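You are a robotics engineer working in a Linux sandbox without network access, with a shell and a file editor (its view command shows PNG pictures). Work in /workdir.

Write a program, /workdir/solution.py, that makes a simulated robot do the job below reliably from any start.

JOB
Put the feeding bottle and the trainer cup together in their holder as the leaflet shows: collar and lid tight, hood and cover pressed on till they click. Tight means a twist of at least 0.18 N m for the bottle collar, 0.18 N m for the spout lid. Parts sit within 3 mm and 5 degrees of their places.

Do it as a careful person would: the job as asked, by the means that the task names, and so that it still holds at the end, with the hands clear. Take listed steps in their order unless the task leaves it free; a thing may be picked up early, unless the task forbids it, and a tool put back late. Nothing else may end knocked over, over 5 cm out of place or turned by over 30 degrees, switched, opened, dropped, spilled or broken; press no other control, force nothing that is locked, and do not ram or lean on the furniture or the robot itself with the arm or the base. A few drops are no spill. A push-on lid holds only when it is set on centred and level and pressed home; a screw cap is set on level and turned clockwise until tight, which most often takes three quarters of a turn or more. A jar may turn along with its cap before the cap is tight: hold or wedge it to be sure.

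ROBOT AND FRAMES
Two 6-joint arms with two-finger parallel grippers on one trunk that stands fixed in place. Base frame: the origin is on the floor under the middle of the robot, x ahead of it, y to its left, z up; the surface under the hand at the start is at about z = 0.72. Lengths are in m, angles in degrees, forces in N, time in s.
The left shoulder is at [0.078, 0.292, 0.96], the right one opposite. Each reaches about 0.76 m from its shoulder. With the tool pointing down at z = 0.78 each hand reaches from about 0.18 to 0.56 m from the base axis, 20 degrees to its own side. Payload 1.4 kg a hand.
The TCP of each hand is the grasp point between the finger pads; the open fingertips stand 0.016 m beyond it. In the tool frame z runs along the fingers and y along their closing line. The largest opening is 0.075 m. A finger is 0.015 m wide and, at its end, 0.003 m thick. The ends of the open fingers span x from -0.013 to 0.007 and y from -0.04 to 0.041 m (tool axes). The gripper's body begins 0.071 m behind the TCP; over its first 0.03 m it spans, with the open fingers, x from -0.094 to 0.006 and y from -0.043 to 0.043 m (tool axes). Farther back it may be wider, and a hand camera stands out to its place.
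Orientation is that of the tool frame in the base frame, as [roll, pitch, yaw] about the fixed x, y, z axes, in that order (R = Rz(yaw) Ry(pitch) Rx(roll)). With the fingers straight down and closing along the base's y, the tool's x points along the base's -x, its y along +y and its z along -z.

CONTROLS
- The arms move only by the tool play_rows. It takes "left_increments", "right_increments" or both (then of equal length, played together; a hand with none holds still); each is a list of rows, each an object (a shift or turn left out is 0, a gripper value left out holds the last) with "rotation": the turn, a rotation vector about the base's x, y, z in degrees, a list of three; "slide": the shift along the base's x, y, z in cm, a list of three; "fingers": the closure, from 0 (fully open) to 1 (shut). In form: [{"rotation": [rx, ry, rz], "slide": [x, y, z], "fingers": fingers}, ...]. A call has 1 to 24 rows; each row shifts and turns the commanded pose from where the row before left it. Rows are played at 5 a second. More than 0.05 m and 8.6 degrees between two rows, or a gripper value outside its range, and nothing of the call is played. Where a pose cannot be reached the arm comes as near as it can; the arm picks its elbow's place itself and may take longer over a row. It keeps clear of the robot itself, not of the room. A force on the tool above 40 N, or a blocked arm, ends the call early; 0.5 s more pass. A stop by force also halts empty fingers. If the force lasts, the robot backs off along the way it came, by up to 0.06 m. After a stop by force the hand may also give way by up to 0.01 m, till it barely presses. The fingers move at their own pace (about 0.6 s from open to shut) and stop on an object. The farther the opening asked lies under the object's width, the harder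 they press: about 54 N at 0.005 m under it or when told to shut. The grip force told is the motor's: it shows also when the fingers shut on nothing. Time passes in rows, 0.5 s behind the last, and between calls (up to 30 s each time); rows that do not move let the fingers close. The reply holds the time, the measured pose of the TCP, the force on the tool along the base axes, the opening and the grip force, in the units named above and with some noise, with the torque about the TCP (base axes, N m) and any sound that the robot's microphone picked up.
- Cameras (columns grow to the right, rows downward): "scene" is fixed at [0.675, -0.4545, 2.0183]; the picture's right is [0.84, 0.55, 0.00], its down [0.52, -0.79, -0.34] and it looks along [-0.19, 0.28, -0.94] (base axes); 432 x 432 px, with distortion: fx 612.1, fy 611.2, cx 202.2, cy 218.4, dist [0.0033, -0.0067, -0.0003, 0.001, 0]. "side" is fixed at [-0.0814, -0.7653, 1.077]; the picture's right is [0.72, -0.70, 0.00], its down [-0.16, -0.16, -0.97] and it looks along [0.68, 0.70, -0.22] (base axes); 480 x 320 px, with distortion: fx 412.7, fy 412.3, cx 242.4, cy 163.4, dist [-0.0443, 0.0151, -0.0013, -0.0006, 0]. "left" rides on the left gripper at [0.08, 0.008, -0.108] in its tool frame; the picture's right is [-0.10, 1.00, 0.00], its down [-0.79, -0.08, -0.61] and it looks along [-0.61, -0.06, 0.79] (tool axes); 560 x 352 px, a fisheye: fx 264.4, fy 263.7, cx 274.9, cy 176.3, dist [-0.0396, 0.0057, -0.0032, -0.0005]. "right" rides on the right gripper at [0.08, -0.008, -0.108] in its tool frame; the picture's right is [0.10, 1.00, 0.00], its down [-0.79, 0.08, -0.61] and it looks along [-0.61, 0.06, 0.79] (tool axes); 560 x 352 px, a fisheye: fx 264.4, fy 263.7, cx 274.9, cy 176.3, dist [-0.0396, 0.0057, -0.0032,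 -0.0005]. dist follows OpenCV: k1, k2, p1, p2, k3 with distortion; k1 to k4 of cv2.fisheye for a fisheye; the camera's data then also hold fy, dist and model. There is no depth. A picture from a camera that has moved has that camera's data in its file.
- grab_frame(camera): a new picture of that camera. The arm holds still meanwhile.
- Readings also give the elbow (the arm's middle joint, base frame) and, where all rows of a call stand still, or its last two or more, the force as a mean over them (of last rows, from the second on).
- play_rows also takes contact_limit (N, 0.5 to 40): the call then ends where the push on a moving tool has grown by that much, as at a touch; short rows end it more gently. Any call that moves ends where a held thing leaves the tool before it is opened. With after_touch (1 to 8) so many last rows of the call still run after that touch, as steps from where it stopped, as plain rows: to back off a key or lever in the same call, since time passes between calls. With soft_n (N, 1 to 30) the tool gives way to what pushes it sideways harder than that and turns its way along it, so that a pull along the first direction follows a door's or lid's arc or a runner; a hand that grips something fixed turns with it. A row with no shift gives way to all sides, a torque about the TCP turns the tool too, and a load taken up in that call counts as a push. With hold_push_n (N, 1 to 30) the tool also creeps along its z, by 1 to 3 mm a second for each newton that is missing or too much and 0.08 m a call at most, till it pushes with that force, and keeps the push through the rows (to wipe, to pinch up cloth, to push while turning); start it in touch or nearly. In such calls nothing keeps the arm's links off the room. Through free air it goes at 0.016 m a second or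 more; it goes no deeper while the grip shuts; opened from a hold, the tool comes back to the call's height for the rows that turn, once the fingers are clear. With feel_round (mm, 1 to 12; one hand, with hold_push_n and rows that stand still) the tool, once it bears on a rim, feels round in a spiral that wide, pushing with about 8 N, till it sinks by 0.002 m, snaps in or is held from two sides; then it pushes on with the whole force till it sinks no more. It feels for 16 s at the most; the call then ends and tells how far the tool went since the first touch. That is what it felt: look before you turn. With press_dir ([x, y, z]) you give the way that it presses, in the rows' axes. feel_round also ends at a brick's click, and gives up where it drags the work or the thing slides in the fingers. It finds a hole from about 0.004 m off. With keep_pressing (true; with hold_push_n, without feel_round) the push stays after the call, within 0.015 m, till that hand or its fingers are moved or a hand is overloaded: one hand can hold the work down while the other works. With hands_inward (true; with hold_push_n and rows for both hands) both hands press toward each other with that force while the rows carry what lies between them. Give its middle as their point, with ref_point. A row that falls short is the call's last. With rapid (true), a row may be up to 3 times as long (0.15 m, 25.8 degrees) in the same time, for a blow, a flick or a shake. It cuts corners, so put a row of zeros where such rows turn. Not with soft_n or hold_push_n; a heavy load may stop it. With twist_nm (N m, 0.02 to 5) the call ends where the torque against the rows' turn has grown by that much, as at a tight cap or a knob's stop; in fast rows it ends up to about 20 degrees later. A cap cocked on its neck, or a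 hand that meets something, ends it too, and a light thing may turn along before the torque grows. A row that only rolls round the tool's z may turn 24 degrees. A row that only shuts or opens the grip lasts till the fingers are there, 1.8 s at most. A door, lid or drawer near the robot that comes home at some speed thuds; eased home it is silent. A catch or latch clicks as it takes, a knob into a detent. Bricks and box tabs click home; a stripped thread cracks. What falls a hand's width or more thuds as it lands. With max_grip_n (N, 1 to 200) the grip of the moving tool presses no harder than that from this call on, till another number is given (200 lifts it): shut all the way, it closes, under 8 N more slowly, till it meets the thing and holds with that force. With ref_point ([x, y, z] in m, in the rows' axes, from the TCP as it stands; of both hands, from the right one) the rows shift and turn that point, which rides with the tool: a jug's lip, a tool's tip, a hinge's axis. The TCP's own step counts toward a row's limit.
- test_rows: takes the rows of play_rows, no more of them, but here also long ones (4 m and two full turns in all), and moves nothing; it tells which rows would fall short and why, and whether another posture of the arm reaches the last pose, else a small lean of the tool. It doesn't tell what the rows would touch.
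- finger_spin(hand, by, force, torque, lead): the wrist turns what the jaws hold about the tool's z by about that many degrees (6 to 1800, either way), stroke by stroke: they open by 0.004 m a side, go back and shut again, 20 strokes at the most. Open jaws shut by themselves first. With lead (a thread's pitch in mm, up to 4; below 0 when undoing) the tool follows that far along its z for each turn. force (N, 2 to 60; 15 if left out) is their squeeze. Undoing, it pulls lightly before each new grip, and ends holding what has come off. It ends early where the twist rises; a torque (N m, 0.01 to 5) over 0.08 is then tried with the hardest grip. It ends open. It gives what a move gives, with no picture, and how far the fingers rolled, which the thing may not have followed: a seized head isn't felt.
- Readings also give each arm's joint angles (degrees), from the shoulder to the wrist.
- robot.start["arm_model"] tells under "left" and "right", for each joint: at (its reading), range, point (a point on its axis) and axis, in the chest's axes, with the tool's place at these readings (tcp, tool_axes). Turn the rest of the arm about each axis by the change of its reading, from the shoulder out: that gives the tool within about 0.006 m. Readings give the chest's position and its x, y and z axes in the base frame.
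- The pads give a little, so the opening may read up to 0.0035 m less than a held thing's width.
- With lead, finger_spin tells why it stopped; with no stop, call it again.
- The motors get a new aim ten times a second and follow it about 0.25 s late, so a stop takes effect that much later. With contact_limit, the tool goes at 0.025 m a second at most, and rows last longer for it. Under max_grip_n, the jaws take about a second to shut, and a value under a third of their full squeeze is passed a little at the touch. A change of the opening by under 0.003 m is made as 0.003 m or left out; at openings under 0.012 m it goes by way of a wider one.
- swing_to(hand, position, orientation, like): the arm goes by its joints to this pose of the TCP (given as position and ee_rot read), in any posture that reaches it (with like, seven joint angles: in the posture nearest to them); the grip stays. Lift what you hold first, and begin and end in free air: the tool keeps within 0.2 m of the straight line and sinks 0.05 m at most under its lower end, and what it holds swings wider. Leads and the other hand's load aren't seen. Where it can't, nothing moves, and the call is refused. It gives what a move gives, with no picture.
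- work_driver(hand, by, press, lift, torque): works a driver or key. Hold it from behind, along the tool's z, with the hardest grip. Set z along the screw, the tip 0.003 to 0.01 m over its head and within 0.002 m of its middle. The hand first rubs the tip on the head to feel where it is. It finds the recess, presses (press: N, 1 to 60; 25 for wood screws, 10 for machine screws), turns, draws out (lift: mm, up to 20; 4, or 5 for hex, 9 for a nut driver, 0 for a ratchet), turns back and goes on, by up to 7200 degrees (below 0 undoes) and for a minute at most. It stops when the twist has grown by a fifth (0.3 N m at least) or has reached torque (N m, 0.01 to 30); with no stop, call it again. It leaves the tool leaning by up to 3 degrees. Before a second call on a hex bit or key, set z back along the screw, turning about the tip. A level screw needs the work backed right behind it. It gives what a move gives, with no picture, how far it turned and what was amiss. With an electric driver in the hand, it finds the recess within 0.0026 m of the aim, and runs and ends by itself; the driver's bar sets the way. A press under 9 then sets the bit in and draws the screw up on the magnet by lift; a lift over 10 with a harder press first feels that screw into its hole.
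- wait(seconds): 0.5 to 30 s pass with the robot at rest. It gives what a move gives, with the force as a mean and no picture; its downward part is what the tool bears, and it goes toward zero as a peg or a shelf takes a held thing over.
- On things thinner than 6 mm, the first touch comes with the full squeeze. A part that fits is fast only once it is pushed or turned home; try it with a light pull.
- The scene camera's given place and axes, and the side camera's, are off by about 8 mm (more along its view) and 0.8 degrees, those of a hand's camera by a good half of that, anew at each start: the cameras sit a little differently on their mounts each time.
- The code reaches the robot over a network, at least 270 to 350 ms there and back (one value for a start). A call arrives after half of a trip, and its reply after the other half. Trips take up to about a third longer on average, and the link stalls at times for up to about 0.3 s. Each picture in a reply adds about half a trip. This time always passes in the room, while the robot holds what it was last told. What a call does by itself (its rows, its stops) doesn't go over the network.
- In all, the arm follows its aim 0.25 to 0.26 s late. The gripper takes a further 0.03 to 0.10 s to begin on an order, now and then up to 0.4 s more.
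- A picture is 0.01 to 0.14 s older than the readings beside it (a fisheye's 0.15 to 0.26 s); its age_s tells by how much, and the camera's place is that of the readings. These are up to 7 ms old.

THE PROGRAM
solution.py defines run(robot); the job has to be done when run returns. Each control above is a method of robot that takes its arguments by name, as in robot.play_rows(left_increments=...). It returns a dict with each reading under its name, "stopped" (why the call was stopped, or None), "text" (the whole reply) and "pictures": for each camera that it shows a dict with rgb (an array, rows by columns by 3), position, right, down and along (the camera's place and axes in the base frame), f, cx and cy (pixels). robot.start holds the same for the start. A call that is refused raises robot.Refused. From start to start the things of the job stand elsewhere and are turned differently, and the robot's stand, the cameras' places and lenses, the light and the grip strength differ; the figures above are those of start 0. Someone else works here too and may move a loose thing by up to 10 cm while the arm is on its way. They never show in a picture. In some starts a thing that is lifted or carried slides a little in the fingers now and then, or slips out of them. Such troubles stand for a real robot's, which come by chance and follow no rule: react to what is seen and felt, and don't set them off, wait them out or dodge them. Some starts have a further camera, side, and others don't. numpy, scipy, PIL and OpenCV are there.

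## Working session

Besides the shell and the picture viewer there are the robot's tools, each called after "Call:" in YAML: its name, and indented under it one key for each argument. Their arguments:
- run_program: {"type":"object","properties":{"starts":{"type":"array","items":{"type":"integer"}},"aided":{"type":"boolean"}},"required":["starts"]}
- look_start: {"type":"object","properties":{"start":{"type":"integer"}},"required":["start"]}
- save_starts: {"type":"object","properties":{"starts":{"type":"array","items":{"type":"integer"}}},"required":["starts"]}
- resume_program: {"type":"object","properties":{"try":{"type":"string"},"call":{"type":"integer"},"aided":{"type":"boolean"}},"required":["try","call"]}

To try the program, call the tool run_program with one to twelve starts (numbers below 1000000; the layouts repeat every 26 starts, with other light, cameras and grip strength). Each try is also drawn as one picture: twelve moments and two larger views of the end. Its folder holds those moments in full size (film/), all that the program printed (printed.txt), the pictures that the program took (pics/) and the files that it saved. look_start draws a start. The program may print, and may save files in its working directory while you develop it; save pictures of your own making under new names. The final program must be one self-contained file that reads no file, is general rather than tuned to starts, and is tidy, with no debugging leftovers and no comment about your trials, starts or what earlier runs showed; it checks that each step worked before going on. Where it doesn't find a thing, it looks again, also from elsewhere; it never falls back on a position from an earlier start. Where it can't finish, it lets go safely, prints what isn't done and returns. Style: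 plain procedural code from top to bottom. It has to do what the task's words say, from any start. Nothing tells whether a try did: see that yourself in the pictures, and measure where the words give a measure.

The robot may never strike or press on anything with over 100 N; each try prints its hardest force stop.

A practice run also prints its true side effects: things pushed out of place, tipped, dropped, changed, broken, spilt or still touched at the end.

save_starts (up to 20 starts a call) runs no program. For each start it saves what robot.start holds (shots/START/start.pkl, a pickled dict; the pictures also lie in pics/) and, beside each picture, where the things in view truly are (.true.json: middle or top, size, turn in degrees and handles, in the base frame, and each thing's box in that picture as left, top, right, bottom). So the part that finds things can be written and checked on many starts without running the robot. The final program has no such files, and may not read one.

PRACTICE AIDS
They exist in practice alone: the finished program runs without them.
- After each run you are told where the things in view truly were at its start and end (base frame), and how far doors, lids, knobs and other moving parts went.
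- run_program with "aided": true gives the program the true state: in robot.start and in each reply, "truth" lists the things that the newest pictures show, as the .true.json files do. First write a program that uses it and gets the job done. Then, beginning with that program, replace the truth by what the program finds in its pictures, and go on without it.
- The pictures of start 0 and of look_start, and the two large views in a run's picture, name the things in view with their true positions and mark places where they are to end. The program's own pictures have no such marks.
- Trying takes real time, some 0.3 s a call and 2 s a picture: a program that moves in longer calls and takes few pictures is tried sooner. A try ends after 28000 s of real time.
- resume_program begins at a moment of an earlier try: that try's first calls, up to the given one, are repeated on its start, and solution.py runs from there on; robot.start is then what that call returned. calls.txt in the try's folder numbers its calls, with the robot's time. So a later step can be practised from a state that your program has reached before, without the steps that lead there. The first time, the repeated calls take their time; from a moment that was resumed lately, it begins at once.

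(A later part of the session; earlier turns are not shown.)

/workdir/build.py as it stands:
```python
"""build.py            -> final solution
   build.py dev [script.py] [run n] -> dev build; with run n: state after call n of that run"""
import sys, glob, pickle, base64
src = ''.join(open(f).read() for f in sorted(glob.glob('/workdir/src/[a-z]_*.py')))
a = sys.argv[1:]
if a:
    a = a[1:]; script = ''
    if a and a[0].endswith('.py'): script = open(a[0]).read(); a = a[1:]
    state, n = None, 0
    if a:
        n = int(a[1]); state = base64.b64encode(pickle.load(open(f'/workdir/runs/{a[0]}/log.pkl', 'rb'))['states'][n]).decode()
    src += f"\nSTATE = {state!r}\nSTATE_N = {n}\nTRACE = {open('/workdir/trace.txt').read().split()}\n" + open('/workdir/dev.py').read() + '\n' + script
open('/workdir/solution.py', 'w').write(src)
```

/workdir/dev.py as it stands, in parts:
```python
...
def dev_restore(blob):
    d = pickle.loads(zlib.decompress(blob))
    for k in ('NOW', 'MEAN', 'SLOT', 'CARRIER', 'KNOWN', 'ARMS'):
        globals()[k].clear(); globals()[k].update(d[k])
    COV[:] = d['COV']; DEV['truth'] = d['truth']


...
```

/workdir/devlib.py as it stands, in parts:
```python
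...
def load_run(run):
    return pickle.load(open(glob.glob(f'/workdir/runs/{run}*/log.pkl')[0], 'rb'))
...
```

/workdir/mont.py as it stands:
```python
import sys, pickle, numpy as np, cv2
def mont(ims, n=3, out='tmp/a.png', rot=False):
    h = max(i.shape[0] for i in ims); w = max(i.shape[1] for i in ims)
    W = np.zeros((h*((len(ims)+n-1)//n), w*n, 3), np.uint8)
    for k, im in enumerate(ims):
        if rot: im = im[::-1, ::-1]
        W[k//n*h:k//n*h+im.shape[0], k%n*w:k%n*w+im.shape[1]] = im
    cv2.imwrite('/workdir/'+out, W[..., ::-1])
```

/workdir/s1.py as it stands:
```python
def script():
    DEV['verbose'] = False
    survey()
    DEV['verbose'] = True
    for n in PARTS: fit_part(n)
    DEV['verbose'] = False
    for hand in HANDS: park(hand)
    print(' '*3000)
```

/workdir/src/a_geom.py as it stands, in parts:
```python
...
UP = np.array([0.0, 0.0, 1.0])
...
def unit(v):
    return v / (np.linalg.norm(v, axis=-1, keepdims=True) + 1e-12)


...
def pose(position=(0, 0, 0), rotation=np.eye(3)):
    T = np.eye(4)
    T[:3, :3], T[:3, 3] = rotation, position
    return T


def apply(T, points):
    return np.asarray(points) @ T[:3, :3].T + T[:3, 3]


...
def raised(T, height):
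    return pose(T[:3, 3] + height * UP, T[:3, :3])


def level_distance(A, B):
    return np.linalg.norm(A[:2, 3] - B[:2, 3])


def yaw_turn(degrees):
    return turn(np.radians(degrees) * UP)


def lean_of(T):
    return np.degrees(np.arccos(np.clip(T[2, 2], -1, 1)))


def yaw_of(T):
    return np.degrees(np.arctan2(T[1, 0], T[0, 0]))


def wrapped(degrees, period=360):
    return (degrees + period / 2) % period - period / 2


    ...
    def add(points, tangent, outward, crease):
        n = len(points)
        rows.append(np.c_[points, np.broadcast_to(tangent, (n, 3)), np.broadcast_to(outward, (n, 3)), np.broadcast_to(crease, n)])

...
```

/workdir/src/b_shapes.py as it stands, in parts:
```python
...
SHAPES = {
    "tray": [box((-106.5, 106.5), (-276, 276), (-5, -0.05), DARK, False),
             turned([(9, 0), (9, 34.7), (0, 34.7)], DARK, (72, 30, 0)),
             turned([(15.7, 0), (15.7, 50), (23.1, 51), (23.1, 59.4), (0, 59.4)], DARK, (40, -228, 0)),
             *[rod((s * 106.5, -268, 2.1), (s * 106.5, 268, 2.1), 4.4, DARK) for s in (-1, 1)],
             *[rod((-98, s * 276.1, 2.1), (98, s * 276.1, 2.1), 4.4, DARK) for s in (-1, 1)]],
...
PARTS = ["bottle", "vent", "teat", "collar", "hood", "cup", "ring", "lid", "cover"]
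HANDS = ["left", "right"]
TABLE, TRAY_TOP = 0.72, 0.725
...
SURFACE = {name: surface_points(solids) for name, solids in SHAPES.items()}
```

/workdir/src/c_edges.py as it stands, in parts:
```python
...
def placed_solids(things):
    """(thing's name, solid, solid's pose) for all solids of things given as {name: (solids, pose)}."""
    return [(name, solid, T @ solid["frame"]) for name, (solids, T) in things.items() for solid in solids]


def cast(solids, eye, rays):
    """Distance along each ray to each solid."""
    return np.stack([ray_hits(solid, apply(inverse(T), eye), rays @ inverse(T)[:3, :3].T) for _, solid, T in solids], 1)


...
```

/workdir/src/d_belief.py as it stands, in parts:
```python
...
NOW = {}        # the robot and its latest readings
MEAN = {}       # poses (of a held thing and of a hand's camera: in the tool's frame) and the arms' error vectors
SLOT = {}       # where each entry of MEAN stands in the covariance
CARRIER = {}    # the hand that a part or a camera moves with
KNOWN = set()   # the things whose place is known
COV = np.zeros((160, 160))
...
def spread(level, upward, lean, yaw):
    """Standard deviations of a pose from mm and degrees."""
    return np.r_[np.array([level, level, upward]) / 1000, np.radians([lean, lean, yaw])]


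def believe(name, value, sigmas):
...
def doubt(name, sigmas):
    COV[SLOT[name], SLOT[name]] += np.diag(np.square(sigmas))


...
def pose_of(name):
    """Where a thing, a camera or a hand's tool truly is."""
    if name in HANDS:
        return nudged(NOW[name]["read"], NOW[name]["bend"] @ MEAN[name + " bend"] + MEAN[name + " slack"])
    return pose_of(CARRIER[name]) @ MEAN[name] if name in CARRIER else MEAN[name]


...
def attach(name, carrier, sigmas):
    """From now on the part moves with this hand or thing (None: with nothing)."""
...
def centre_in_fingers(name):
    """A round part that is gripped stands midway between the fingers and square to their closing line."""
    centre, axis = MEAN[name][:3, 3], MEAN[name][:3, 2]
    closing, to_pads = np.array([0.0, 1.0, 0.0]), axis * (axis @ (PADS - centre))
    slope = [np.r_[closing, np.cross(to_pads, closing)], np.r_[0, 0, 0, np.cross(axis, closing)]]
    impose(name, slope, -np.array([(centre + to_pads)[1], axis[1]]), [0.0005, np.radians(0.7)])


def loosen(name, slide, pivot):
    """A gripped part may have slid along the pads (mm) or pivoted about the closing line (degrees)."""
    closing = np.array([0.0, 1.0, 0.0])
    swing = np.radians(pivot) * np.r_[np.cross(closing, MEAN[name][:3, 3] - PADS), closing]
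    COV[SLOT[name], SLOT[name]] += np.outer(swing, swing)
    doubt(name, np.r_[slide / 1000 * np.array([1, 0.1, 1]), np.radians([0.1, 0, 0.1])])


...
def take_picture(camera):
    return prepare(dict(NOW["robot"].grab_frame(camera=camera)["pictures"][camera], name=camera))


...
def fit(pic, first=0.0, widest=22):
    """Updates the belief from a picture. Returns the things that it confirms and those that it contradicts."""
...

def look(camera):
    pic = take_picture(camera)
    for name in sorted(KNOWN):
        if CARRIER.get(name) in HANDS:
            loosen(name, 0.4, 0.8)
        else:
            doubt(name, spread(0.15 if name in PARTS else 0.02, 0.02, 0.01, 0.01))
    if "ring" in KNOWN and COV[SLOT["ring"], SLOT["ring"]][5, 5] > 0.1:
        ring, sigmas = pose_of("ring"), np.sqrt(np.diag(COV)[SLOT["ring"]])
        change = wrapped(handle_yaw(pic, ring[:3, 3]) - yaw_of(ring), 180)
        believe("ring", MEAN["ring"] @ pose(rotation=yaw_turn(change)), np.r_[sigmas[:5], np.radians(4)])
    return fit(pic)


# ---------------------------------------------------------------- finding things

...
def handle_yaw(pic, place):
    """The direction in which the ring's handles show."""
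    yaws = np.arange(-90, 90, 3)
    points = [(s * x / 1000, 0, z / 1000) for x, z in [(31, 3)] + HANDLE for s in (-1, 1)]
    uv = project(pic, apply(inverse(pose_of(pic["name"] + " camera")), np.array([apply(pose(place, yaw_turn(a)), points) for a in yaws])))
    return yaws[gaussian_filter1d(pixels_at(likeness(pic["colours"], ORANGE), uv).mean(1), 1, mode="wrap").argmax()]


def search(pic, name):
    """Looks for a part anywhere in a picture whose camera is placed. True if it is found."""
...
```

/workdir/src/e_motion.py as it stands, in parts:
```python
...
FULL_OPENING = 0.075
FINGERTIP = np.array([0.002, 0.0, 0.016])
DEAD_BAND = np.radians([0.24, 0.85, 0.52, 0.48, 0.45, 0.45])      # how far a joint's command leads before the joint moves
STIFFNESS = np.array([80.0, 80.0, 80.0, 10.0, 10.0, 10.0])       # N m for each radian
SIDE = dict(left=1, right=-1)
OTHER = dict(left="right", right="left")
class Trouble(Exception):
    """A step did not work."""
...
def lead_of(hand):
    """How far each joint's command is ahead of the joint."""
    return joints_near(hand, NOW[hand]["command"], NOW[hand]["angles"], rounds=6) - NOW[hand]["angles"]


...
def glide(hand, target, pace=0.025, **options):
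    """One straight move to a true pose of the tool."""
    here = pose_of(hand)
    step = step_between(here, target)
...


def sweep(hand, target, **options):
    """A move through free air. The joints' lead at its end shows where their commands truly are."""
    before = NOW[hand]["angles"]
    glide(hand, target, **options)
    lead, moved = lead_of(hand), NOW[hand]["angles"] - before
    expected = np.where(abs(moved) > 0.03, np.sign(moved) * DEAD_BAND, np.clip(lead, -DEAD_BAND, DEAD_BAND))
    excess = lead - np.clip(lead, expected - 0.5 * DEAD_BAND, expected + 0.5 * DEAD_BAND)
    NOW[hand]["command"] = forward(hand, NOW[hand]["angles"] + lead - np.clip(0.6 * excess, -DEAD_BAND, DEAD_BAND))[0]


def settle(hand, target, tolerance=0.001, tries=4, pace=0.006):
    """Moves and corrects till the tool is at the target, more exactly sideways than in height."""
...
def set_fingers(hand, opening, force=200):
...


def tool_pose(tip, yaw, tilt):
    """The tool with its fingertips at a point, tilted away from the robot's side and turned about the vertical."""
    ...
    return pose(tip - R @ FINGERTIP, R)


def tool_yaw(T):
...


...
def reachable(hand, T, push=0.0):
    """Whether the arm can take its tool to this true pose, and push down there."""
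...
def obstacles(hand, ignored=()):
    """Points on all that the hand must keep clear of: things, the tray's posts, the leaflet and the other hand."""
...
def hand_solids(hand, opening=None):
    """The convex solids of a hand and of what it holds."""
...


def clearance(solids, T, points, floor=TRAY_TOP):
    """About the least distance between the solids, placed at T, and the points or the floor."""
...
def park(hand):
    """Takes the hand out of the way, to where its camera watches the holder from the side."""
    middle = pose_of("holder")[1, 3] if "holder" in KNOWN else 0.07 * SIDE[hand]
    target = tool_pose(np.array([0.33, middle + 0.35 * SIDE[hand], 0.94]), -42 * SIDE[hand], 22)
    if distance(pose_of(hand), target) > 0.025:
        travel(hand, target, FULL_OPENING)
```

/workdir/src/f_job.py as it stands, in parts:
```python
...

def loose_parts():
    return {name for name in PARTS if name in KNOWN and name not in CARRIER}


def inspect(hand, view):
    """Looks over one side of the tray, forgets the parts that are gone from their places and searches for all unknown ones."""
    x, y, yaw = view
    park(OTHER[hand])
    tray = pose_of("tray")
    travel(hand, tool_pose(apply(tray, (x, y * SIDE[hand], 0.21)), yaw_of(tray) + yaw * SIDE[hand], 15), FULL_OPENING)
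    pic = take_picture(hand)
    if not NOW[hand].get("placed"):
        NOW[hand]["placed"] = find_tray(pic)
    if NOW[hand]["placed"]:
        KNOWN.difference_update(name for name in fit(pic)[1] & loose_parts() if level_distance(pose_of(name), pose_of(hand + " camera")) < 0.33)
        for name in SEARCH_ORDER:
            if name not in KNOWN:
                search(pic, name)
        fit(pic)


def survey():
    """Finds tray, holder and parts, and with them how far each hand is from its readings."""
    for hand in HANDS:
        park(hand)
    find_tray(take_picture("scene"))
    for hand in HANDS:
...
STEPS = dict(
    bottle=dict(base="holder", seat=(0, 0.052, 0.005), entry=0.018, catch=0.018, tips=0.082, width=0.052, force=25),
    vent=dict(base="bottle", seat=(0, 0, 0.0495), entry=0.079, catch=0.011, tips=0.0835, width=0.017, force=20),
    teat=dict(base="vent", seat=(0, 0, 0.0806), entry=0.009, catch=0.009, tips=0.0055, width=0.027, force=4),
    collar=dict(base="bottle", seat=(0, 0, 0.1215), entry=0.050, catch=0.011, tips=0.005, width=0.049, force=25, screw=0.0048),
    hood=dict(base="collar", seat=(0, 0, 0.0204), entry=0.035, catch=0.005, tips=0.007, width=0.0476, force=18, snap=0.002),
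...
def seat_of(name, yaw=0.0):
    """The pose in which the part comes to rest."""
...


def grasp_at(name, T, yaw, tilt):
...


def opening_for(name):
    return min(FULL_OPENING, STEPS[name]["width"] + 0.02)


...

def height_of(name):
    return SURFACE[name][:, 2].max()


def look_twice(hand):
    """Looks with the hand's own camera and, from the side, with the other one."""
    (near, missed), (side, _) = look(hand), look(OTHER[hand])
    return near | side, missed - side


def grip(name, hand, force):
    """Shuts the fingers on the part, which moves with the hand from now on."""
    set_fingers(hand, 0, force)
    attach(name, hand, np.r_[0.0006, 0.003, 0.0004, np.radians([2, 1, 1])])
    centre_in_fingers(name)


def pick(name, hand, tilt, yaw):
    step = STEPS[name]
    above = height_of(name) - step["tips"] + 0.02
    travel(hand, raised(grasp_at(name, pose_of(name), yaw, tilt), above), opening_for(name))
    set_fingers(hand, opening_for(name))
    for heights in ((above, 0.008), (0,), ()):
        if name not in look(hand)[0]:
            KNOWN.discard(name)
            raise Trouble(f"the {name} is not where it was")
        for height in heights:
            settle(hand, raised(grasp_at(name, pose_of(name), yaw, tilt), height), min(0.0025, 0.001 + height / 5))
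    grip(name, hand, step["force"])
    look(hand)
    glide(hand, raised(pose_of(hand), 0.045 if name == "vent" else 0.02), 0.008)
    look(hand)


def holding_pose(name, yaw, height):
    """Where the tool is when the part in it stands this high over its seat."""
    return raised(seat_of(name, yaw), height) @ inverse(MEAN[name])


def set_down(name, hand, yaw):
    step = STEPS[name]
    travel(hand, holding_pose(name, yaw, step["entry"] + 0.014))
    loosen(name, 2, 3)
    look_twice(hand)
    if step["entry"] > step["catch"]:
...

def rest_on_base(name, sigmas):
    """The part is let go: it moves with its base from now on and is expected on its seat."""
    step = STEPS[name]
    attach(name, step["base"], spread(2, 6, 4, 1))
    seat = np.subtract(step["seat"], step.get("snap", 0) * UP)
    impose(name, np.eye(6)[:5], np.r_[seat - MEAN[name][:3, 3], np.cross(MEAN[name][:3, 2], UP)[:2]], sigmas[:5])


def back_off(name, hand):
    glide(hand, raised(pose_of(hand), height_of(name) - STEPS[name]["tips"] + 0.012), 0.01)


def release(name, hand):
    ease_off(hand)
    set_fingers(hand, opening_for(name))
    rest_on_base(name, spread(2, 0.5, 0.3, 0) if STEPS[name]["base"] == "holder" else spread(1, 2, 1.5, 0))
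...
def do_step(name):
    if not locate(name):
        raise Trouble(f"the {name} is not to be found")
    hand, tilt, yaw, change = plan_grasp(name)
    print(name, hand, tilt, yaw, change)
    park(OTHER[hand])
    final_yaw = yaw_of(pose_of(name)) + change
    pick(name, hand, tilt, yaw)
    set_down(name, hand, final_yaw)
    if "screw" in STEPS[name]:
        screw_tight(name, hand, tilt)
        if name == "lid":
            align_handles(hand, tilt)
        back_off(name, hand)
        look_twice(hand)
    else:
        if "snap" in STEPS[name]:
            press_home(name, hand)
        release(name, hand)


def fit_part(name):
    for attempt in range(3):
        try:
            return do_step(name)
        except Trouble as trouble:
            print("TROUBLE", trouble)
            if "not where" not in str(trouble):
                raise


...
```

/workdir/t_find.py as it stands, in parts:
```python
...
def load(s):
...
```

View /workdir/tmp/a.png

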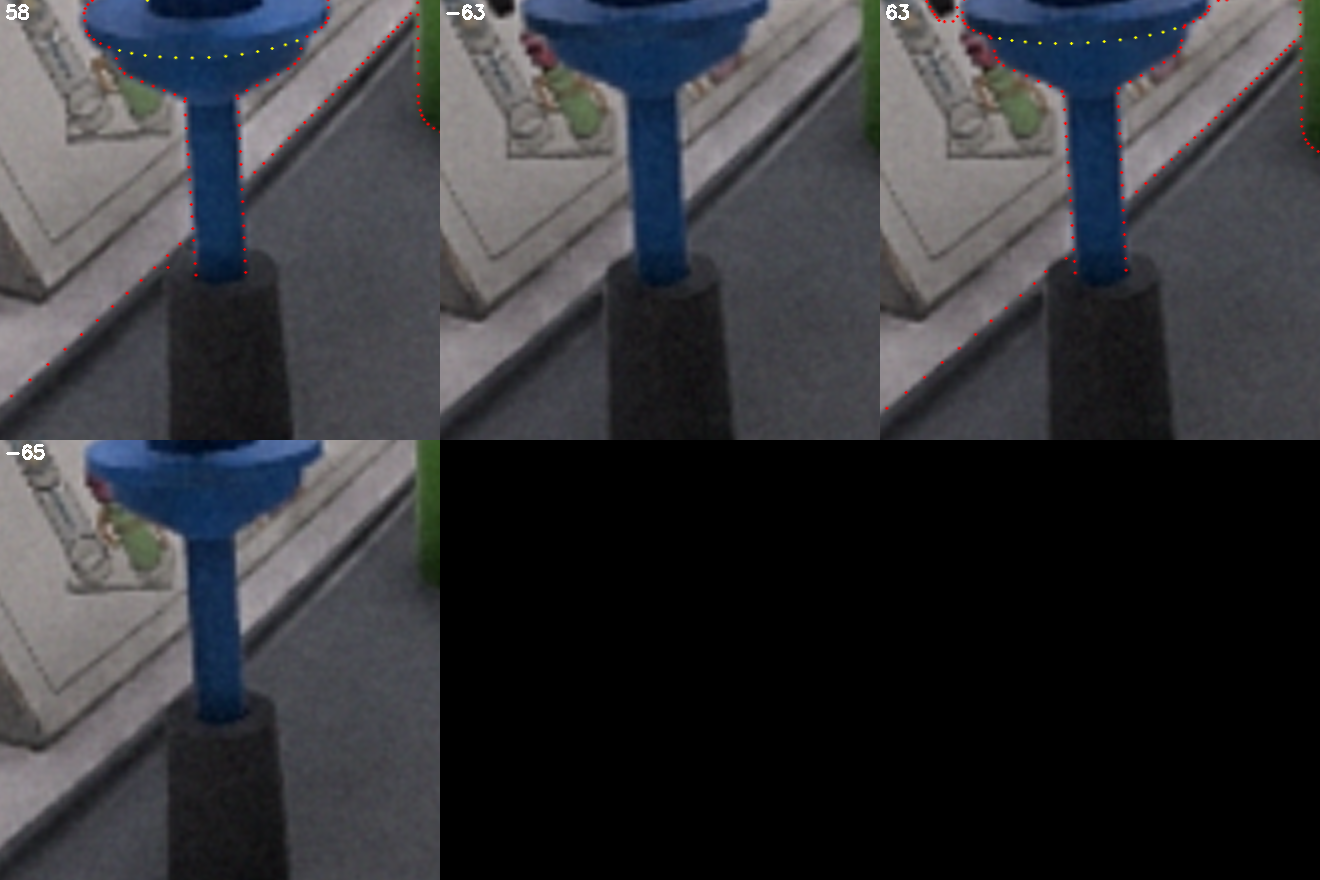

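```bash
cd /workdir; cat > x5.py <<'E'
from devlib import *
rows=[]
for run in ('018_start0','018_start7'):
    L=load_run(run); last={h:np.array([-DEAD_BAND,DEAD_BAND]) for h in HANDS}; lastn={h:np.zeros((2,6)) for h in HANDS}
    for c in L['calls']:
        n=c['n']
        if c['name']!='play_rows' or n-1 not in L['states'] or n not in L['states']: continue
        h='left' if 'left_increments' in c['args'] else 'right'
        dev_restore(L['states'][n-1]); a0=NOW[h]['angles'].copy(); l0=lead_of(h)
        dev_restore(L['states'][n]); a1=NOW[h]['angles'].copy(); l1=lead_of(h)
        nr=len(c['args'][h+'_increments'])
        rows.append((run,n,h,nr,np.degrees(a1-a0),np.degrees(l0),np.degrees(l1),np.degrees(a1)))
pickle.dump(rows,open('tmp/leads.pkl','wb'))
for r in rows:
    if r[0]=='018_start0' and (125<=r[1]<=137 or 413<=r[1]<=428): print(r[1],r[2][0],r[3],'mv',r[4],'lead',r[6])
E
python3 x5.py
```

```text
125 l 6 mv [ -0.17 -13.75 -14.86  28.87  -0.15  -0.31] lead [ 0.38 -0.85 -0.69  0.28  0.05  0.1 ]
126 l 7 mv [  7.42  14.95 -22.69   5.88  -8.46 -21.43] lead [ 0.2   1.   -0.91  0.6  -0.37 -0.72]
129 l 2 mv [-0.25  1.61 -0.72 -0.3  -0.15 -0.6 ] lead [-0.11  0.57  0.2  -1.03 -0.53 -0.47]
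130 l 1 mv [ 0.26 -0.06  0.28 -0.31  0.09 -0.04] lead [ 0.12 -0.64  0.93 -0.7  -0.59 -0.41]
133 l 1 mv [-0.24 -0.21  1.37 -1.17 -0.11 -0.04] lead [-0.12 -0.78  0.32 -0.39 -0.43 -0.21]
134 l 1 mv [ 0.23  0.15 -0.28  0.24  0.01  0.03] lead [ 0.12 -0.49 -0.45 -0.15 -0.28  0.14]
135 l 1 mv [-0.21 -0.09 -0.01 -0.29  0.05  0.08] lead [-0.14 -0.67 -0.15 -0.33 -0.17  0.3 ]
136 l 1 mv [ 0.2  -0.    0.1   0.3  -0.02  0.01] lead [ 0.14 -0.45  0.07  0.16 -0.21  0.15]
137 l 1 mv [-0.19  0.   -0.1  -0.3   0.06  0.09] lead [-0.15 -0.18 -0.06 -0.24 -0.18 -0.09]
413 r 2 mv [-0.2   1.51  1.19 -2.35 -0.22 -0.34] lead [-0.24  0.16  0.81 -0.56 -0.49 -0.44]
414 r 6 mv [-0.07  3.12  3.83 -6.49 -0.26 -0.12] lead [-0.12 -0.46  1.67 -1.25 -0.24 -0.32]
415 r 1 mv [ 0.26 -0.21  0.6  -0.82  0.39  0.21] lead [ 0.06 -1.97  1.11 -0.5   0.25  0.05]
416 r 1 mv [-0.3  -0.11  0.09 -0.11 -0.14 -0.19] lead [-0.12 -1.86  1.03 -0.4  -0.51 -0.25]
417 r 1 mv [ 0.29 -0.09  0.06  0.16 -0.3   0.1 ] lead [ 0.07 -1.77  0.97 -0.15 -0.21  0.13]
420 r 1 mv [-0.27  0.11 -0.12  0.07 -0.21  0.03] lead [-0.13 -0.98  0.94 -0.74 -0.1   0.22]
423 r 1 mv [-0.14  0.26  0.46 -0.97  0.25 -0.06] lead [-0.19  0.16  0.87 -0.5   0.38  0.25]
424 r 1 mv [ 0.18  0.23 -0.12  0.12  0.11  0.18] lead [-0.09 -0.1   0.99 -0.62 -0.08  0.29]
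425 r 1 mv [-0.27  0.02  0.01 -0.03 -0.47 -0.15] lead [-0.09 -1.1   0.98 -0.59 -0.16 -0.27]
426 r 1 mv [ 0.3  -0.09  0.13 -0.07  0.31 -0.  ] lead [ 0.09 -1.02  0.85 -0.52  0.42 -0.22]
427 r 1 mv [-0.29  0.04 -0.06 -0.28  0.04 -0.1 ] lead [-0.1  -1.06  0.92 -0.24  0.26 -0.07]
```

```bash
cd /workdir; cat > x6.py <<'E'
import pickle, numpy as np
np.set_printoptions(suppress=True, linewidth=220, precision=2)
rows=pickle.load(open('tmp/leads.pkl','rb'))
D=np.array([0.24, 0.85, 0.52, 0.48, 0.45, 0.45])
for run in ('018_start0','018_start7'):
  for h in ('left','right'):
    R=[r for r in rows if r[0]==run and r[2]==h]
    print(run,h)
    for j in range(6):
        s=[(np.sign(r[4][j]),r[6][j]) for r in R if r[3]<=2 and 0.15<abs(r[4][j])<2.0 and abs(r[4]).max()<3]
        b=[(np.sign(r[4][j]),r[6][j]) for r in R if abs(r[4][j])>3]
        s=np.array(s); b=np.array(b)
        f=lambda s,k: f"{np.median(s[s[:,0]==k,1]):5.2f}±{1.48*np.median(abs(s[s[:,0]==k,1]-np.median(s[s[:,0]==k,1]))):.2f}({(s[:,0]==k).sum():2d})"
        print('  j',j,'small',f(s,1),f(s,-1),' big',f(b,1),f(b,-1))
E
python3 x6.py 2>/dev/null
```

```text
018_start0 left
  j 0 small  0.19±0.13(20) -0.10±0.08(15)  big  0.33±0.13(15) -0.08±0.17(16)
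  j 1 small  0.60±0.34(13) -0.73±0.21(14)  big  0.92±0.76(19)  0.01±1.27(23)
  j 2 small  0.63±0.30(26) -0.50±0.35(14)  big  0.56±0.33(28)  5.13±1.57(43)
  j 3 small -0.02±0.38(19) -0.40±0.28(38)  big  0.64±1.22(44) -0.09±0.57(32)
  j 4 small  0.29±0.19(27) -0.31±0.16(20)  big  0.35±0.10(12) -0.08±0.62(25)
  j 5 small  0.37±0.18(25) -0.28±0.14(18)  big  0.47±0.22(14) -0.66±0.22(40)
018_start0 right
  j 0 small  0.11±0.07(17) -0.14±0.09(27)  big  0.25±0.20(14) -0.26±0.18(13)
  j 1 small  0.69±0.31(24) -1.36±0.36( 9)  big  0.43±0.22(15) -0.72±0.92(20)
  j 2 small  0.48±0.40(26) -0.53±0.36(19)  big  0.47±0.56(22) -0.16±0.79(29)
  j 3 small  0.35±0.39(19) -0.52±0.32(31)  big  0.49±0.94(41) -0.47±0.59(28)
  j 4 small  0.32±0.08(18) -0.28±0.27(27)  big  0.21±0.78(26) -0.56±0.50(13)
  j 5 small  0.35±0.14(17) -0.26±0.12(21)  big  0.64±0.16(29) -0.54±0.20(14)
018_start7 left
  j 0 small  0.16±0.11(24) -0.02±0.12(14)  big  0.32±0.09(15) -0.07±0.24(17)
  j 1 small  0.69±0.29(24) -1.31±0.50( 5)  big  1.00±0.58(22) -0.29±1.14(22)
  j 2 small  0.64±0.39(31) -0.09±0.79(20)  big  0.48±0.46(32)  4.81±1.51(44)
  j 3 small -0.06±0.48(23) -0.56±0.22(32)  big  1.58±2.07(48) -0.64±0.64(33)
  j 4 small  0.35±0.30(15) -0.43±0.23( 9)  big  0.31±0.25(13) -0.03±0.81(26)
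  j 5 small  0.33±0.14(22) -0.32±0.16(15)  big  0.43±0.28(14) -0.45±0.25(41)
018_start7 right
  j 0 small  0.14±0.07(14) -0.14±0.05(20)  big  0.22±0.11(13) -0.13±0.07(12)
  j 1 small  0.86±0.34(20) -0.74±0.34( 9)  big  0.95±0.70(21) -0.70±0.34(19)
  j 2 small  0.37±0.37(22) -0.27±0.71(18)  big  0.37±0.31(21)  0.25±1.56(38)
  j 3 small  0.12±0.19(14) -0.48±0.28(28)  big  0.64±1.30(39) -0.27±0.62(26)
  j 4 small  0.38±0.13( 9) -0.25±0.19( 9)  big -2.37±3.86(26) -0.30±0.13(13)
  j 5 small  0.18±0.05( 8) -0.46±0.12(12)  big  0.91±0.59(28) -0.58±0.18(14)
```

```bash
cd /workdir; python3 - <<'E'
import re
p='src/e_motion.py'; s=open(p).read()
s=s.replace("FINGERTIP = np.array([0.002, 0.0, 0.016])","FINGERTIP = np.array([0.004, 0.0, 0.016])")
s=s.replace("DEAD_BAND = np.radians([0.24, 0.85, 0.52, 0.48, 0.45, 0.45])","DEAD_BAND = np.radians([0.15, 0.8, 0.5, 0.38, 0.35, 0.34])")
s=s.replace("""    expected = np.where(abs(moved) > 0.03, np.sign(moved) * DEAD_BAND, np.clip(lead, -DEAD_BAND, DEAD_BAND))
""","""    expected = np.where(abs(moved) > 0.03, np.sign(moved) * (DEAD_BAND + np.radians(0.08)), np.clip(lead, -DEAD_BAND, DEAD_BAND))
""")
s=s.replace('''    """Takes the hand out of the way, to where its camera watches the holder from the side."""''','''    """Takes the hand out of the way."""''')
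s+='''

def watch(hand, point, sinking):
    """Brings the idle hand to where its camera sees the point from the side, clear of the other hand as that sinks."""
    worker, solids, eye = OTHER[hand], hand_solids(hand, FULL_OPENING), MEAN[hand + " camera"][:3, 3]
    points = obstacles(hand)
    points = np.r_[points, points - sinking * UP]
    screens = placed_solids({name: (SHAPES[name], pose_of(name)) for name in KNOWN if np.linalg.norm(pose_of(name)[:2, 3] - point[:2]) > 0.03})
    views = [(abs(abs(yaw - tool_yaw(pose_of(worker))) - 75) / 25 + 20 * far + abs(tilt - 35) / 30, yaw, tilt, far)
             for yaw in -SIDE[hand] * np.arange(15, 106, 10) for tilt in (20, 35) for far in (0.22, 0.26, 0.3, 0.35)]
    for _, yaw, tilt, far in sorted(views):
        R, sight = tool_pose(point, yaw, tilt)[:3, :3], unit(FINGERTIP - eye)
        T = pose(point - R @ (eye + far * sight), R)
        rays = unit(point + np.array([[-0.025], [0], [0.025]]) * R[:, 1] - apply(T, eye))
        if cast(screens, apply(T, eye), rays).min() > far and clearance(solids, T, points) > 0.03 and reachable(hand, T):
            return travel(hand, T, FULL_OPENING)
'''
open(p,'w').write(s)
E
cat > x7.py <<'E'
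from devlib import *
for run,ns in (('018_start0',(35,80,127,162,323,372,411,457,572)),('018_start7',(29,71,114,150,305,355,395,440,560))):
    L=load_run(run)
    for n in ns:
        dev_restore(L['states'][n])
        held=[(p,CARRIER[p]) for p in PARTS if CARRIER.get(p) in HANDS]
        if not held: print(n,'none'); continue
        name,h=held[0]
        def travel(hand,T,o): print(run,name,h,'worker yaw %.0f'%tool_yaw(pose_of(h)),'watch yaw %.0f'%tool_yaw(T),'tilt %.0f'%(180-lean_of(T)),T[:3,3],'d %.2f'%np.linalg.norm(apply(T,MEAN[hand+' camera'][:3,3])-pt)); return 1
        pt=seat_of(name)[:3,3]+(STEPS[name]['catch'])*UP
        t=time.time(); r=watch(OTHER[h],pt,STEPS[name]['entry']+0.014); 
        if not r: print(run,name,'NO VIEW')
E
python3 x7.py
```

```text
Traceback (most recent call last):
  File "/workdir/x7.py", line 11, in <module>
    t=time.time(); r=watch(OTHER[h],pt,STEPS[name]['entry']+0.014);
                     ~~~~~^^^^^^^^^^^^^^^^^^^^^^^^^^^^^^^^^^^^^^^^
  File "/workdir/src/e_motion.py", line 209, in watch
    return travel(hand, T, FULL_OPENING)
  File "/workdir/src/e_motion.py", line 185, in travel
    sweep(hand, waypoint, opening=opening if waypoint is not first else None)
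    ~~~~~^^^^^^^^^^^^^^^^^^^^^^^^^^^^^^^^^^^^^^^^^^^^^^^^^^^^^^^^^^^^^^^^^^^^
  File "/workdir/src/e_motion.py", line 85, in sweep
    glide(hand, target, **options)
    ~~~~~^^^^^^^^^^^^^^^^^^^^^^^^^
  File "/workdir/src/e_motion.py", line 79, in glide
    return follow(hand, [nudged(here, share * step) for share in np.arange(1, count + 1) / count], **options)
  File "/workdir/src/e_motion.py", line 61, in follow
    return play(hand, commands, **options)
  File "/workdir/src/e_motion.py", line 27, in play
    reply = note(NOW["robot"].play_rows(**{hand + "_increments": rows[first:first + 24]}, **options))
                 ~~~^^^^^^^^^
KeyError: 'robot'
```

```bash
cd /workdir; sed -i "s/^for run,ns/DEV['x']=0\nfor run,ns/" x7.py; python3 - <<'E'
s=open('/workdir/x7.py').read()
s=s.replace("        def travel(hand,T,o)","        import devlib\n        def travel(hand,T,o)").replace("        pt=seat_of","        devlib.travel=travel\n        pt=seat_of")
open('/workdir/x7.py','w').write(s)
E
python3 x7.py
```

```text
018_start0 bottle left worker yaw -30 watch yaw 45 tilt 35 [ 0.35 -0.09  0.82] d 0.30
018_start0 vent right worker yaw 45 watch yaw -35 tilt 35 [0.33 0.11 0.87] d 0.30
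018_start0 teat left worker yaw -31 watch yaw 45 tilt 35 [ 0.35 -0.09  0.95] d 0.30
018_start0 collar left worker yaw -30 watch yaw 45 tilt 35 [ 0.35 -0.09  0.94] d 0.30
018_start0 hood left worker yaw -15 watch yaw 65 tilt 35 [ 0.42 -0.05  0.92] d 0.22
018_start0 cup right worker yaw 1 watch yaw -55 tilt 35 [0.34 0.08 0.84] d 0.35
018_start0 ring right worker yaw 15 watch yaw -55 tilt 35 [0.37 0.04 0.9 ] d 0.30
018_start0 lid right worker yaw 15 watch yaw -55 tilt 35 [0.37 0.04 0.9 ] d 0.30
018_start0 cover right worker yaw 30 watch yaw -45 tilt 35 [0.35 0.03 0.91] d 0.30
018_start7 bottle left worker yaw -15 watch yaw 65 tilt 20 [0.48 0.01 0.81] d 0.22
018_start7 vent left worker yaw -29 watch yaw 55 tilt 35 [ 0.43 -0.06  0.87] d 0.30
018_start7 teat left worker yaw -30 watch yaw 45 tilt 35 [ 0.41 -0.05  0.94] d 0.30
018_start7 collar left worker yaw -29 watch yaw 45 tilt 35 [ 0.41 -0.05  0.94] d 0.30
018_start7 hood left worker yaw -30 watch yaw 45 tilt 35 [ 0.41 -0.04  0.95] d 0.30
018_start7 cup right worker yaw 15 watch yaw -35 tilt 35 [0.39 0.05 0.82] d 0.30
018_start7 ring right worker yaw -0 watch yaw -15 tilt 35 [ 0.43 -0.02  0.86] d 0.22
018_start7 lid right worker yaw 30 watch yaw -45 tilt 35 [0.4  0.06 0.9 ] d 0.30
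018_start7 cover right worker yaw 45 watch yaw -35 tilt 35 [0.39 0.05 0.91] d 0.30
```

```bash
cd /workdir; cat > x8.py <<'E'
from devlib import *
for run,n in (('018_start0',127),('018_start0',411),('018_start7',395)):
    L=load_run(run); dev_restore(L['states'][n])
    name,h=[(p,CARRIER[p]) for p in PARTS if CARRIER.get(p) in HANDS][0]; hand=OTHER[h]
    point=seat_of(name)[:3,3]+(STEPS[name]['catch'])*UP
    solids, eye = hand_solids(hand, FULL_OPENING), MEAN[hand + " camera"][:3, 3]
    points = obstacles(hand); points = np.r_[points, points - (STEPS[name]['entry']+0.014) * UP]
    screens = placed_solids({name: (SHAPES[name], pose_of(name)) for name in KNOWN if np.linalg.norm(pose_of(name)[:2, 3] - point[:2]) > 0.03})
    print(name)
    for yaw in -SIDE[hand]*np.array([35,45,55,65,75]):
        out=[]
        for tilt in (20,35):
          for far in (.2,.24,.28):
            R, sight = tool_pose(point, yaw, tilt)[:3, :3], unit(FINGERTIP - eye)
            T = pose(point - R @ (eye + far * sight), R)
            rays = unit(point + np.array([[-0.025], [0], [0.025]]) * R[:, 1] - apply(T, eye))
            out.append('%s%3.0f%s'%('.' if cast(screens, apply(T, eye), rays).min() > far else 'O', 1000*clearance(solids, T, points), '.' if reachable(hand,T) else 'R'))
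        print(yaw,*out)
E
python3 x8.py
```

```text
teat
35 .-18. .-18. . -6. .-17. . -1. . 25.
45 .-20. .-15. .  1. .-18. .  4. . 31.
55 .-23. .-18. .  6. .-18. .  7. . 34.
65 .-29. .-18. .  3. .-18. .  3. . 30.
75 .-31. .-17. .  2. .-18. . -1. . 26.
ring
-35 .-28. .-20. .-15. .-17. .-11. . 13.
-45 .-25. .-18. .-11. .-17. . -7. . 18.
-55 .-25. .-18. . -6. .-18. . -4. . 17.
-65 .-29. .-17. . -1. .-18. . -6. .  7.
-75 O-32. O-18. O -2. O-18. O -5. O  3.
ring
-35 .  9. . 18. . 27. .  8. . 18. . 34.
-45 .  1. .  7. . 13. . -5. .  5. . 21.
-55 .  3. . -3. .  1. . -9. . -6. .  8.
-65 . 11. . -2. . -2. .-10. . -6. . -2.
-75 O 18. O  4. O -1. O -9. O -5. O -1.
```

```bash
cd /workdir; python3 - <<'E'
p='src/e_motion.py'; s=open(p).read()
a=s.index("    views = [(abs(abs(yaw"); b=s.index("        R, sight = tool_pose")
s=s[:a]+'''    apart = {yaw: abs(yaw - tool_yaw(pose_of(worker))) for yaw in -SIDE[hand] * np.arange(15, 96, 10)}
    views = [(abs(apart[yaw] - 75) / 25 + 20 * far + abs(tilt - 35) / 60, yaw, tilt, far)
             for yaw in apart if apart[yaw] > 38 for tilt in (20, 35, 48) for far in (0.22, 0.25, 0.28, 0.31, 0.35, 0.4)]
    for _, yaw, tilt, far in sorted(views):
'''+s[b:]
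s=s.replace("clearance(solids, T, points) > 0.03 and","clearance(solids, T, points) > 0.028 and")
open(p,'w').write(s)
E
python3 x7.py
```

```text
018_start0 bottle left worker yaw -30 watch yaw 45 tilt 48 [ 0.35 -0.08  0.78] d 0.28
018_start0 vent right worker yaw 45 watch yaw -35 tilt 48 [0.36 0.09 0.82] d 0.25
018_start0 teat left worker yaw -31 watch yaw 45 tilt 48 [ 0.37 -0.06  0.9 ] d 0.25
018_start0 collar left worker yaw -30 watch yaw 45 tilt 48 [ 0.37 -0.06  0.89] d 0.25
018_start0 hood left worker yaw -15 watch yaw 65 tilt 35 [ 0.42 -0.05  0.92] d 0.22
018_start0 cup right worker yaw 1 watch yaw -65 tilt 48 [0.38 0.08 0.79] d 0.31
018_start0 ring right worker yaw 15 watch yaw -55 tilt 35 [0.36 0.05 0.9 ] d 0.31
018_start0 lid right worker yaw 15 watch yaw -65 tilt 35 [0.39 0.06 0.9 ] d 0.31
018_start0 cover right worker yaw 30 watch yaw -45 tilt 35 [0.36 0.01 0.9 ] d 0.28
018_start7 bottle left worker yaw -15 watch yaw 65 tilt 20 [0.48 0.01 0.81] d 0.22
018_start7 vent left worker yaw -29 watch yaw 45 tilt 48 [ 0.41 -0.04  0.83] d 0.28
018_start7 teat left worker yaw -30 watch yaw 45 tilt 48 [ 0.43 -0.02  0.9 ] d 0.25
018_start7 collar left worker yaw -29 watch yaw 55 tilt 48 [ 0.45 -0.03  0.89] d 0.25
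018_start7 hood left worker yaw -30 watch yaw 55 tilt 48 [ 0.44 -0.03  0.9 ] d 0.25
018_start7 cup right worker yaw 15 watch yaw -55 tilt 48 [0.41 0.1  0.79] d 0.31
018_start7 ring right worker yaw -0 watch yaw -65 tilt 48 [0.43 0.11 0.86] d 0.31
018_start7 lid right worker yaw 30 watch yaw -45 tilt 48 [0.41 0.06 0.86] d 0.28
018_start7 cover right worker yaw 45 watch yaw -35 tilt 35 [0.4  0.04 0.9 ] d 0.28
```

```bash
cd /workdir; python3 - <<'E'
p='src/e_motion.py'; s=open(p).read()
s=s.replace('''    points = np.r_[points, points - sinking * UP]
''','''    points = np.r_[points, points - sinking * UP]
    floor = TRAY_TOP + max([0.03] + [height_of(name) - 0.015 for name in loose_parts()])
''').replace("clearance(solids, T, points) > 0.028 and","clearance(solids, T, points, floor) > 0.028 and")
open(p,'w').write(s)

p='src/b_shapes.py'; s=open(p).read()
s+='''

def height_of(name):
    return SURFACE[name][:, 2].max()
'''
open(p,'w').write(s)

p='src/d_belief.py'; s=open(p).read()
a=s.index("def look(camera):"); b=s.index("# ---------------------------------------------------------------- finding things")
s=s[:a].rstrip()+"\n\n\n"+s[b:]
s+='''

def loose_parts():
    return {name for name in PARTS if name in KNOWN and name not in CARRIER}


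def look(camera):
    """Takes a picture and learns from it. Returns the things that it confirms and those that it contradicts."""
    pic = take_picture(camera)
    for name in sorted(KNOWN):
        if CARRIER.get(name) in HANDS:
            loosen(name, 0.4, 0.8)
        else:
            doubt(name, spread(0.15 if name in PARTS else 0.02, 0.02, 0.01, 0.01))
    if "ring" in KNOWN and COV[SLOT["ring"], SLOT["ring"]][5, 5] > 0.1:
        ring, sigmas = pose_of("ring"), np.sqrt(np.diag(COV)[SLOT["ring"]])
        change = wrapped(handle_yaw(pic, ring[:3, 3]) - yaw_of(ring), 180)
        believe("ring", MEAN["ring"] @ pose(rotation=yaw_turn(change)), np.r_[sigmas[:5], np.radians(4)])
    confirmed, missed = fit(pic)
    for name in sorted(missed & loose_parts()):
        last = MEAN[name]
        if level_distance(last, pose_of(camera + " camera")) < 0.3 and not search(pic, name):
            believe(name, last, spread(2, 1, 1, 3))
            KNOWN.add(name)
    return confirmed, missed
'''
open(p,'w').write(s)

p='src/f_job.py'; s=open(p).read()
s=s.replace('''def loose_parts():
    return {name for name in PARTS if name in KNOWN and name not in CARRIER}


''','')
s=s.replace('''def height_of(name):
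    return SURFACE[name][:, 2].max()


''','')
s=s.replace("tips=0.0835, width=0.017, force=20)","tips=0.0822, width=0.017, force=15)")
s=s.replace('''    return min(FULL_OPENING, STEPS[name]["width"] + 0.02)''','''    return min(FULL_OPENING, STEPS[name]["width"] + (0.012 if name == "vent" else 0.02))''')
a=s.index("def look_twice(hand):"); b=s.index("def rest_on_base(")
s=s[:a]+'''def look_twice(hand):
    """Looks from the side, with the other hand's camera, and with the hand's own."""
    (side, _), (near, missed) = look(OTHER[hand]), look(hand)
    return near | side, missed - side


def check_grip(name, hand):
    if not -(0.012 if name == "teat" else 0.006) < NOW[hand]["opening"] - STEPS[name]["width"] < 0.003:
        raise Trouble(f"the fingers do not hold the {name}")


def grip(name, hand, force):
    """Shuts the fingers on the part, which moves with the hand from now on."""
    set_fingers(hand, 0, force)
    check_grip(name, hand)
    attach(name, hand, np.r_[0.0006, 0.003, 0.0004, np.radians([2, 1, 1])])
    centre_in_fingers(name)


def see_in_hand(name, hand, slide=0.0, pivot=0.0, twice=True):
    """Finds how the part sits in the fingers, even if it has slid."""
    check_grip(name, hand)
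    for slide, pivot in ((slide, pivot), (3, 8), (7, 18)):
        loosen(name, slide, pivot)
        if name in (look_twice(hand) if twice else look(hand))[0]:
            return
    raise Trouble(f"the {name} is not seen in the fingers")


def pick(name, hand, tilt, yaw):
    step, planned = STEPS[name], pose_of(name)
    above = height_of(name) - step["tips"] + 0.02
    travel(hand, raised(grasp_at(name, planned, yaw, tilt), above), opening_for(name))
    set_fingers(hand, opening_for(name))
    for heights in ((above, 0.008), (0,), ()):
        seen = name in look(hand)[0]
        if level_distance(pose_of(name), planned) > 0.012:
            raise Trouble(f"the {name} has been moved")
        if not seen:
            KNOWN.discard(name)
            raise Trouble(f"the {name} is not where it was")
        for height in heights:
            settle(hand, raised(grasp_at(name, pose_of(name), yaw, tilt), height), min(0.0025, 0.001 + height / 5))
    grip(name, hand, step["force"])
    see_in_hand(name, hand, twice=False)


def holding_pose(name, yaw, height):
    """Where the tool is when the part in it stands this high over its seat."""
    return raised(seat_of(name, yaw), height) @ inverse(MEAN[name])


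def off_seat(name):
    """How far the part is from its seat, sideways and in height, and how far it leans against its base."""
    T = inverse(pose_of(STEPS[name]["base"])) @ pose_of(name)
    off = T[:3, 3] - STEPS[name]["seat"]
    return np.hypot(off[0], off[1]), off[2], lean_of(T)


def set_down(name, hand, yaw):
    step = STEPS[name]
    entry, catch = step["entry"], step["catch"]
    glide(hand, raised(pose_of(hand), 0.045 if name == "vent" else 0.02), 0.008)
    see_in_hand(name, hand, twice=False)
    travel(hand, holding_pose(name, yaw, entry + 0.014))
    watch(OTHER[hand], seat_of(name)[:3, 3] + (catch + step["tips"] * (name == "vent")) * UP, entry + 0.014)
    see_in_hand(name, hand, 2, 3)
    if entry > catch:
        settle(hand, holding_pose(name, yaw, entry + 0.005), 0.002)
        settle(hand, holding_pose(name, yaw, catch + 0.012), 0.002)
        see_in_hand(name, hand, 1, 2)
    for _ in range(4):
        settle(hand, holding_pose(name, yaw, catch + 0.005), 0.001)
        see_in_hand(name, hand)
        settle(hand, holding_pose(name, yaw, catch + 0.003), 0.0006, 5)
        glide(hand, holding_pose(name, yaw, catch - 0.005), 0.002)
        see_in_hand(name, hand, 1, 5)
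        _, height, lean = off_seat(name)
        print('dip', height - catch, lean)
        if height < catch - 0.002 and lean < 5:
            break
        glide(hand, raised(pose_of(hand), 0.009), 0.003)
    else:
        raise Trouble(f"the {name} does not go on")
    glide(hand, holding_pose(name, yaw, 0.005 if name == "ring" else -0.002), 0.002)
    see_in_hand(name, hand, 1, 3)
    print('down', off_seat(name))


'''+s[b:]
s=s.replace('''    back_off(name, hand)
    look_twice(hand)


# ---''','''    back_off(name, hand)
    if name not in look_twice(hand)[0]:
        raise Trouble(f"the {name} is not seen on its seat")
    print('rest', off_seat(name))


# ---''')
s=s.replace('''    if "screw" in STEPS[name]:
        screw_tight''','''    if "screw" in STEPS[name]:
        park(OTHER[hand])
        screw_tight''')
s=s.replace('''        back_off(name, hand)
        look_twice(hand)
    else:''','''        back_off(name, hand)
        look(hand)
        print('rest', off_seat(name))
    else:''')
s=s.replace('''            if "not where" not in str(trouble):''','''            if "not where" not in str(trouble) and "moved" not in str(trouble):''')
open(p,'w').write(s)
E
python3 x7.py; python3 build.py dev s1.py; python3 -c "import solution"
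```

```text
018_start0 bottle left worker yaw -30 watch yaw 45 tilt 20 [ 0.34 -0.1   0.89] d 0.35
018_start0 vent right worker yaw 45 watch yaw -45 tilt 35 [0.36 0.12 0.86] d 0.28
018_start0 teat left worker yaw -31 watch yaw 45 tilt 48 [ 0.37 -0.06  0.9 ] d 0.25
018_start0 collar left worker yaw -30 watch yaw 45 tilt 48 [ 0.37 -0.06  0.89] d 0.25
018_start0 hood left worker yaw -15 watch yaw 65 tilt 35 [ 0.42 -0.05  0.92] d 0.22
018_start0 cup right worker yaw 1 watch yaw -55 tilt 35 [0.36 0.05 0.83] d 0.31
018_start0 ring right worker yaw 15 watch yaw -55 tilt 35 [0.36 0.05 0.9 ] d 0.31
018_start0 lid right worker yaw 15 watch yaw -65 tilt 35 [0.39 0.06 0.9 ] d 0.31
018_start0 cover right worker yaw 30 watch yaw -45 tilt 35 [0.36 0.01 0.9 ] d 0.28
018_start7 bottle left worker yaw -15 watch yaw 65 tilt 20 [ 0.46 -0.06  0.86] d 0.31
018_start7 vent left worker yaw -29 watch yaw 45 tilt 35 [ 0.4  -0.05  0.87] d 0.31
018_start7 teat left worker yaw -30 watch yaw 45 tilt 48 [ 0.43 -0.02  0.9 ] d 0.25
018_start7 collar left worker yaw -29 watch yaw 55 tilt 48 [ 0.45 -0.03  0.89] d 0.25
018_start7 hood left worker yaw -30 watch yaw 55 tilt 48 [ 0.44 -0.03  0.9 ] d 0.25
018_start7 cup right worker yaw 15 watch yaw -45 tilt 35 [0.4  0.07 0.83] d 0.31
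018_start7 ring right worker yaw -0 watch yaw -65 tilt 48 [0.43 0.11 0.86] d 0.31
018_start7 lid right worker yaw 30 watch yaw -45 tilt 48 [0.41 0.06 0.86] d 0.28
018_start7 cover right worker yaw 45 watch yaw -35 tilt 35 [0.4  0.04 0.9 ] d 0.28
```

```bash
cd /workdir; sed -i 's/    points = np.r_\[points, points - sinking \* UP\]/    points = np.r_[points + 0.03 * UP, points, points - sinking * UP]/' src/e_motion.py; python3 x7.py | cut -c1-100 | head -9; python3 build.py dev s1.py
```

```text
018_start0 bottle left worker yaw -30 watch yaw 45 tilt 20 [ 0.34 -0.1   0.89] d 0.35
018_start0 vent right worker yaw 45 watch yaw -45 tilt 35 [0.36 0.12 0.86] d 0.28
018_start0 teat left worker yaw -31 watch yaw 45 tilt 48 [ 0.37 -0.06  0.9 ] d 0.25
018_start0 collar left worker yaw -30 watch yaw 45 tilt 48 [ 0.37 -0.06  0.89] d 0.25
018_start0 hood left worker yaw -15 watch yaw 65 tilt 35 [ 0.42 -0.05  0.92] d 0.22
018_start0 cup right worker yaw 1 watch yaw -55 tilt 35 [0.34 0.08 0.84] d 0.35
018_start0 ring right worker yaw 15 watch yaw -55 tilt 35 [0.36 0.05 0.9 ] d 0.31
018_start0 lid right worker yaw 15 watch yaw -65 tilt 35 [0.39 0.06 0.9 ] d 0.31
018_start0 cover right worker yaw 30 watch yaw -35 tilt 48 [ 0.36 -0.01  0.86] d 0.25
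```

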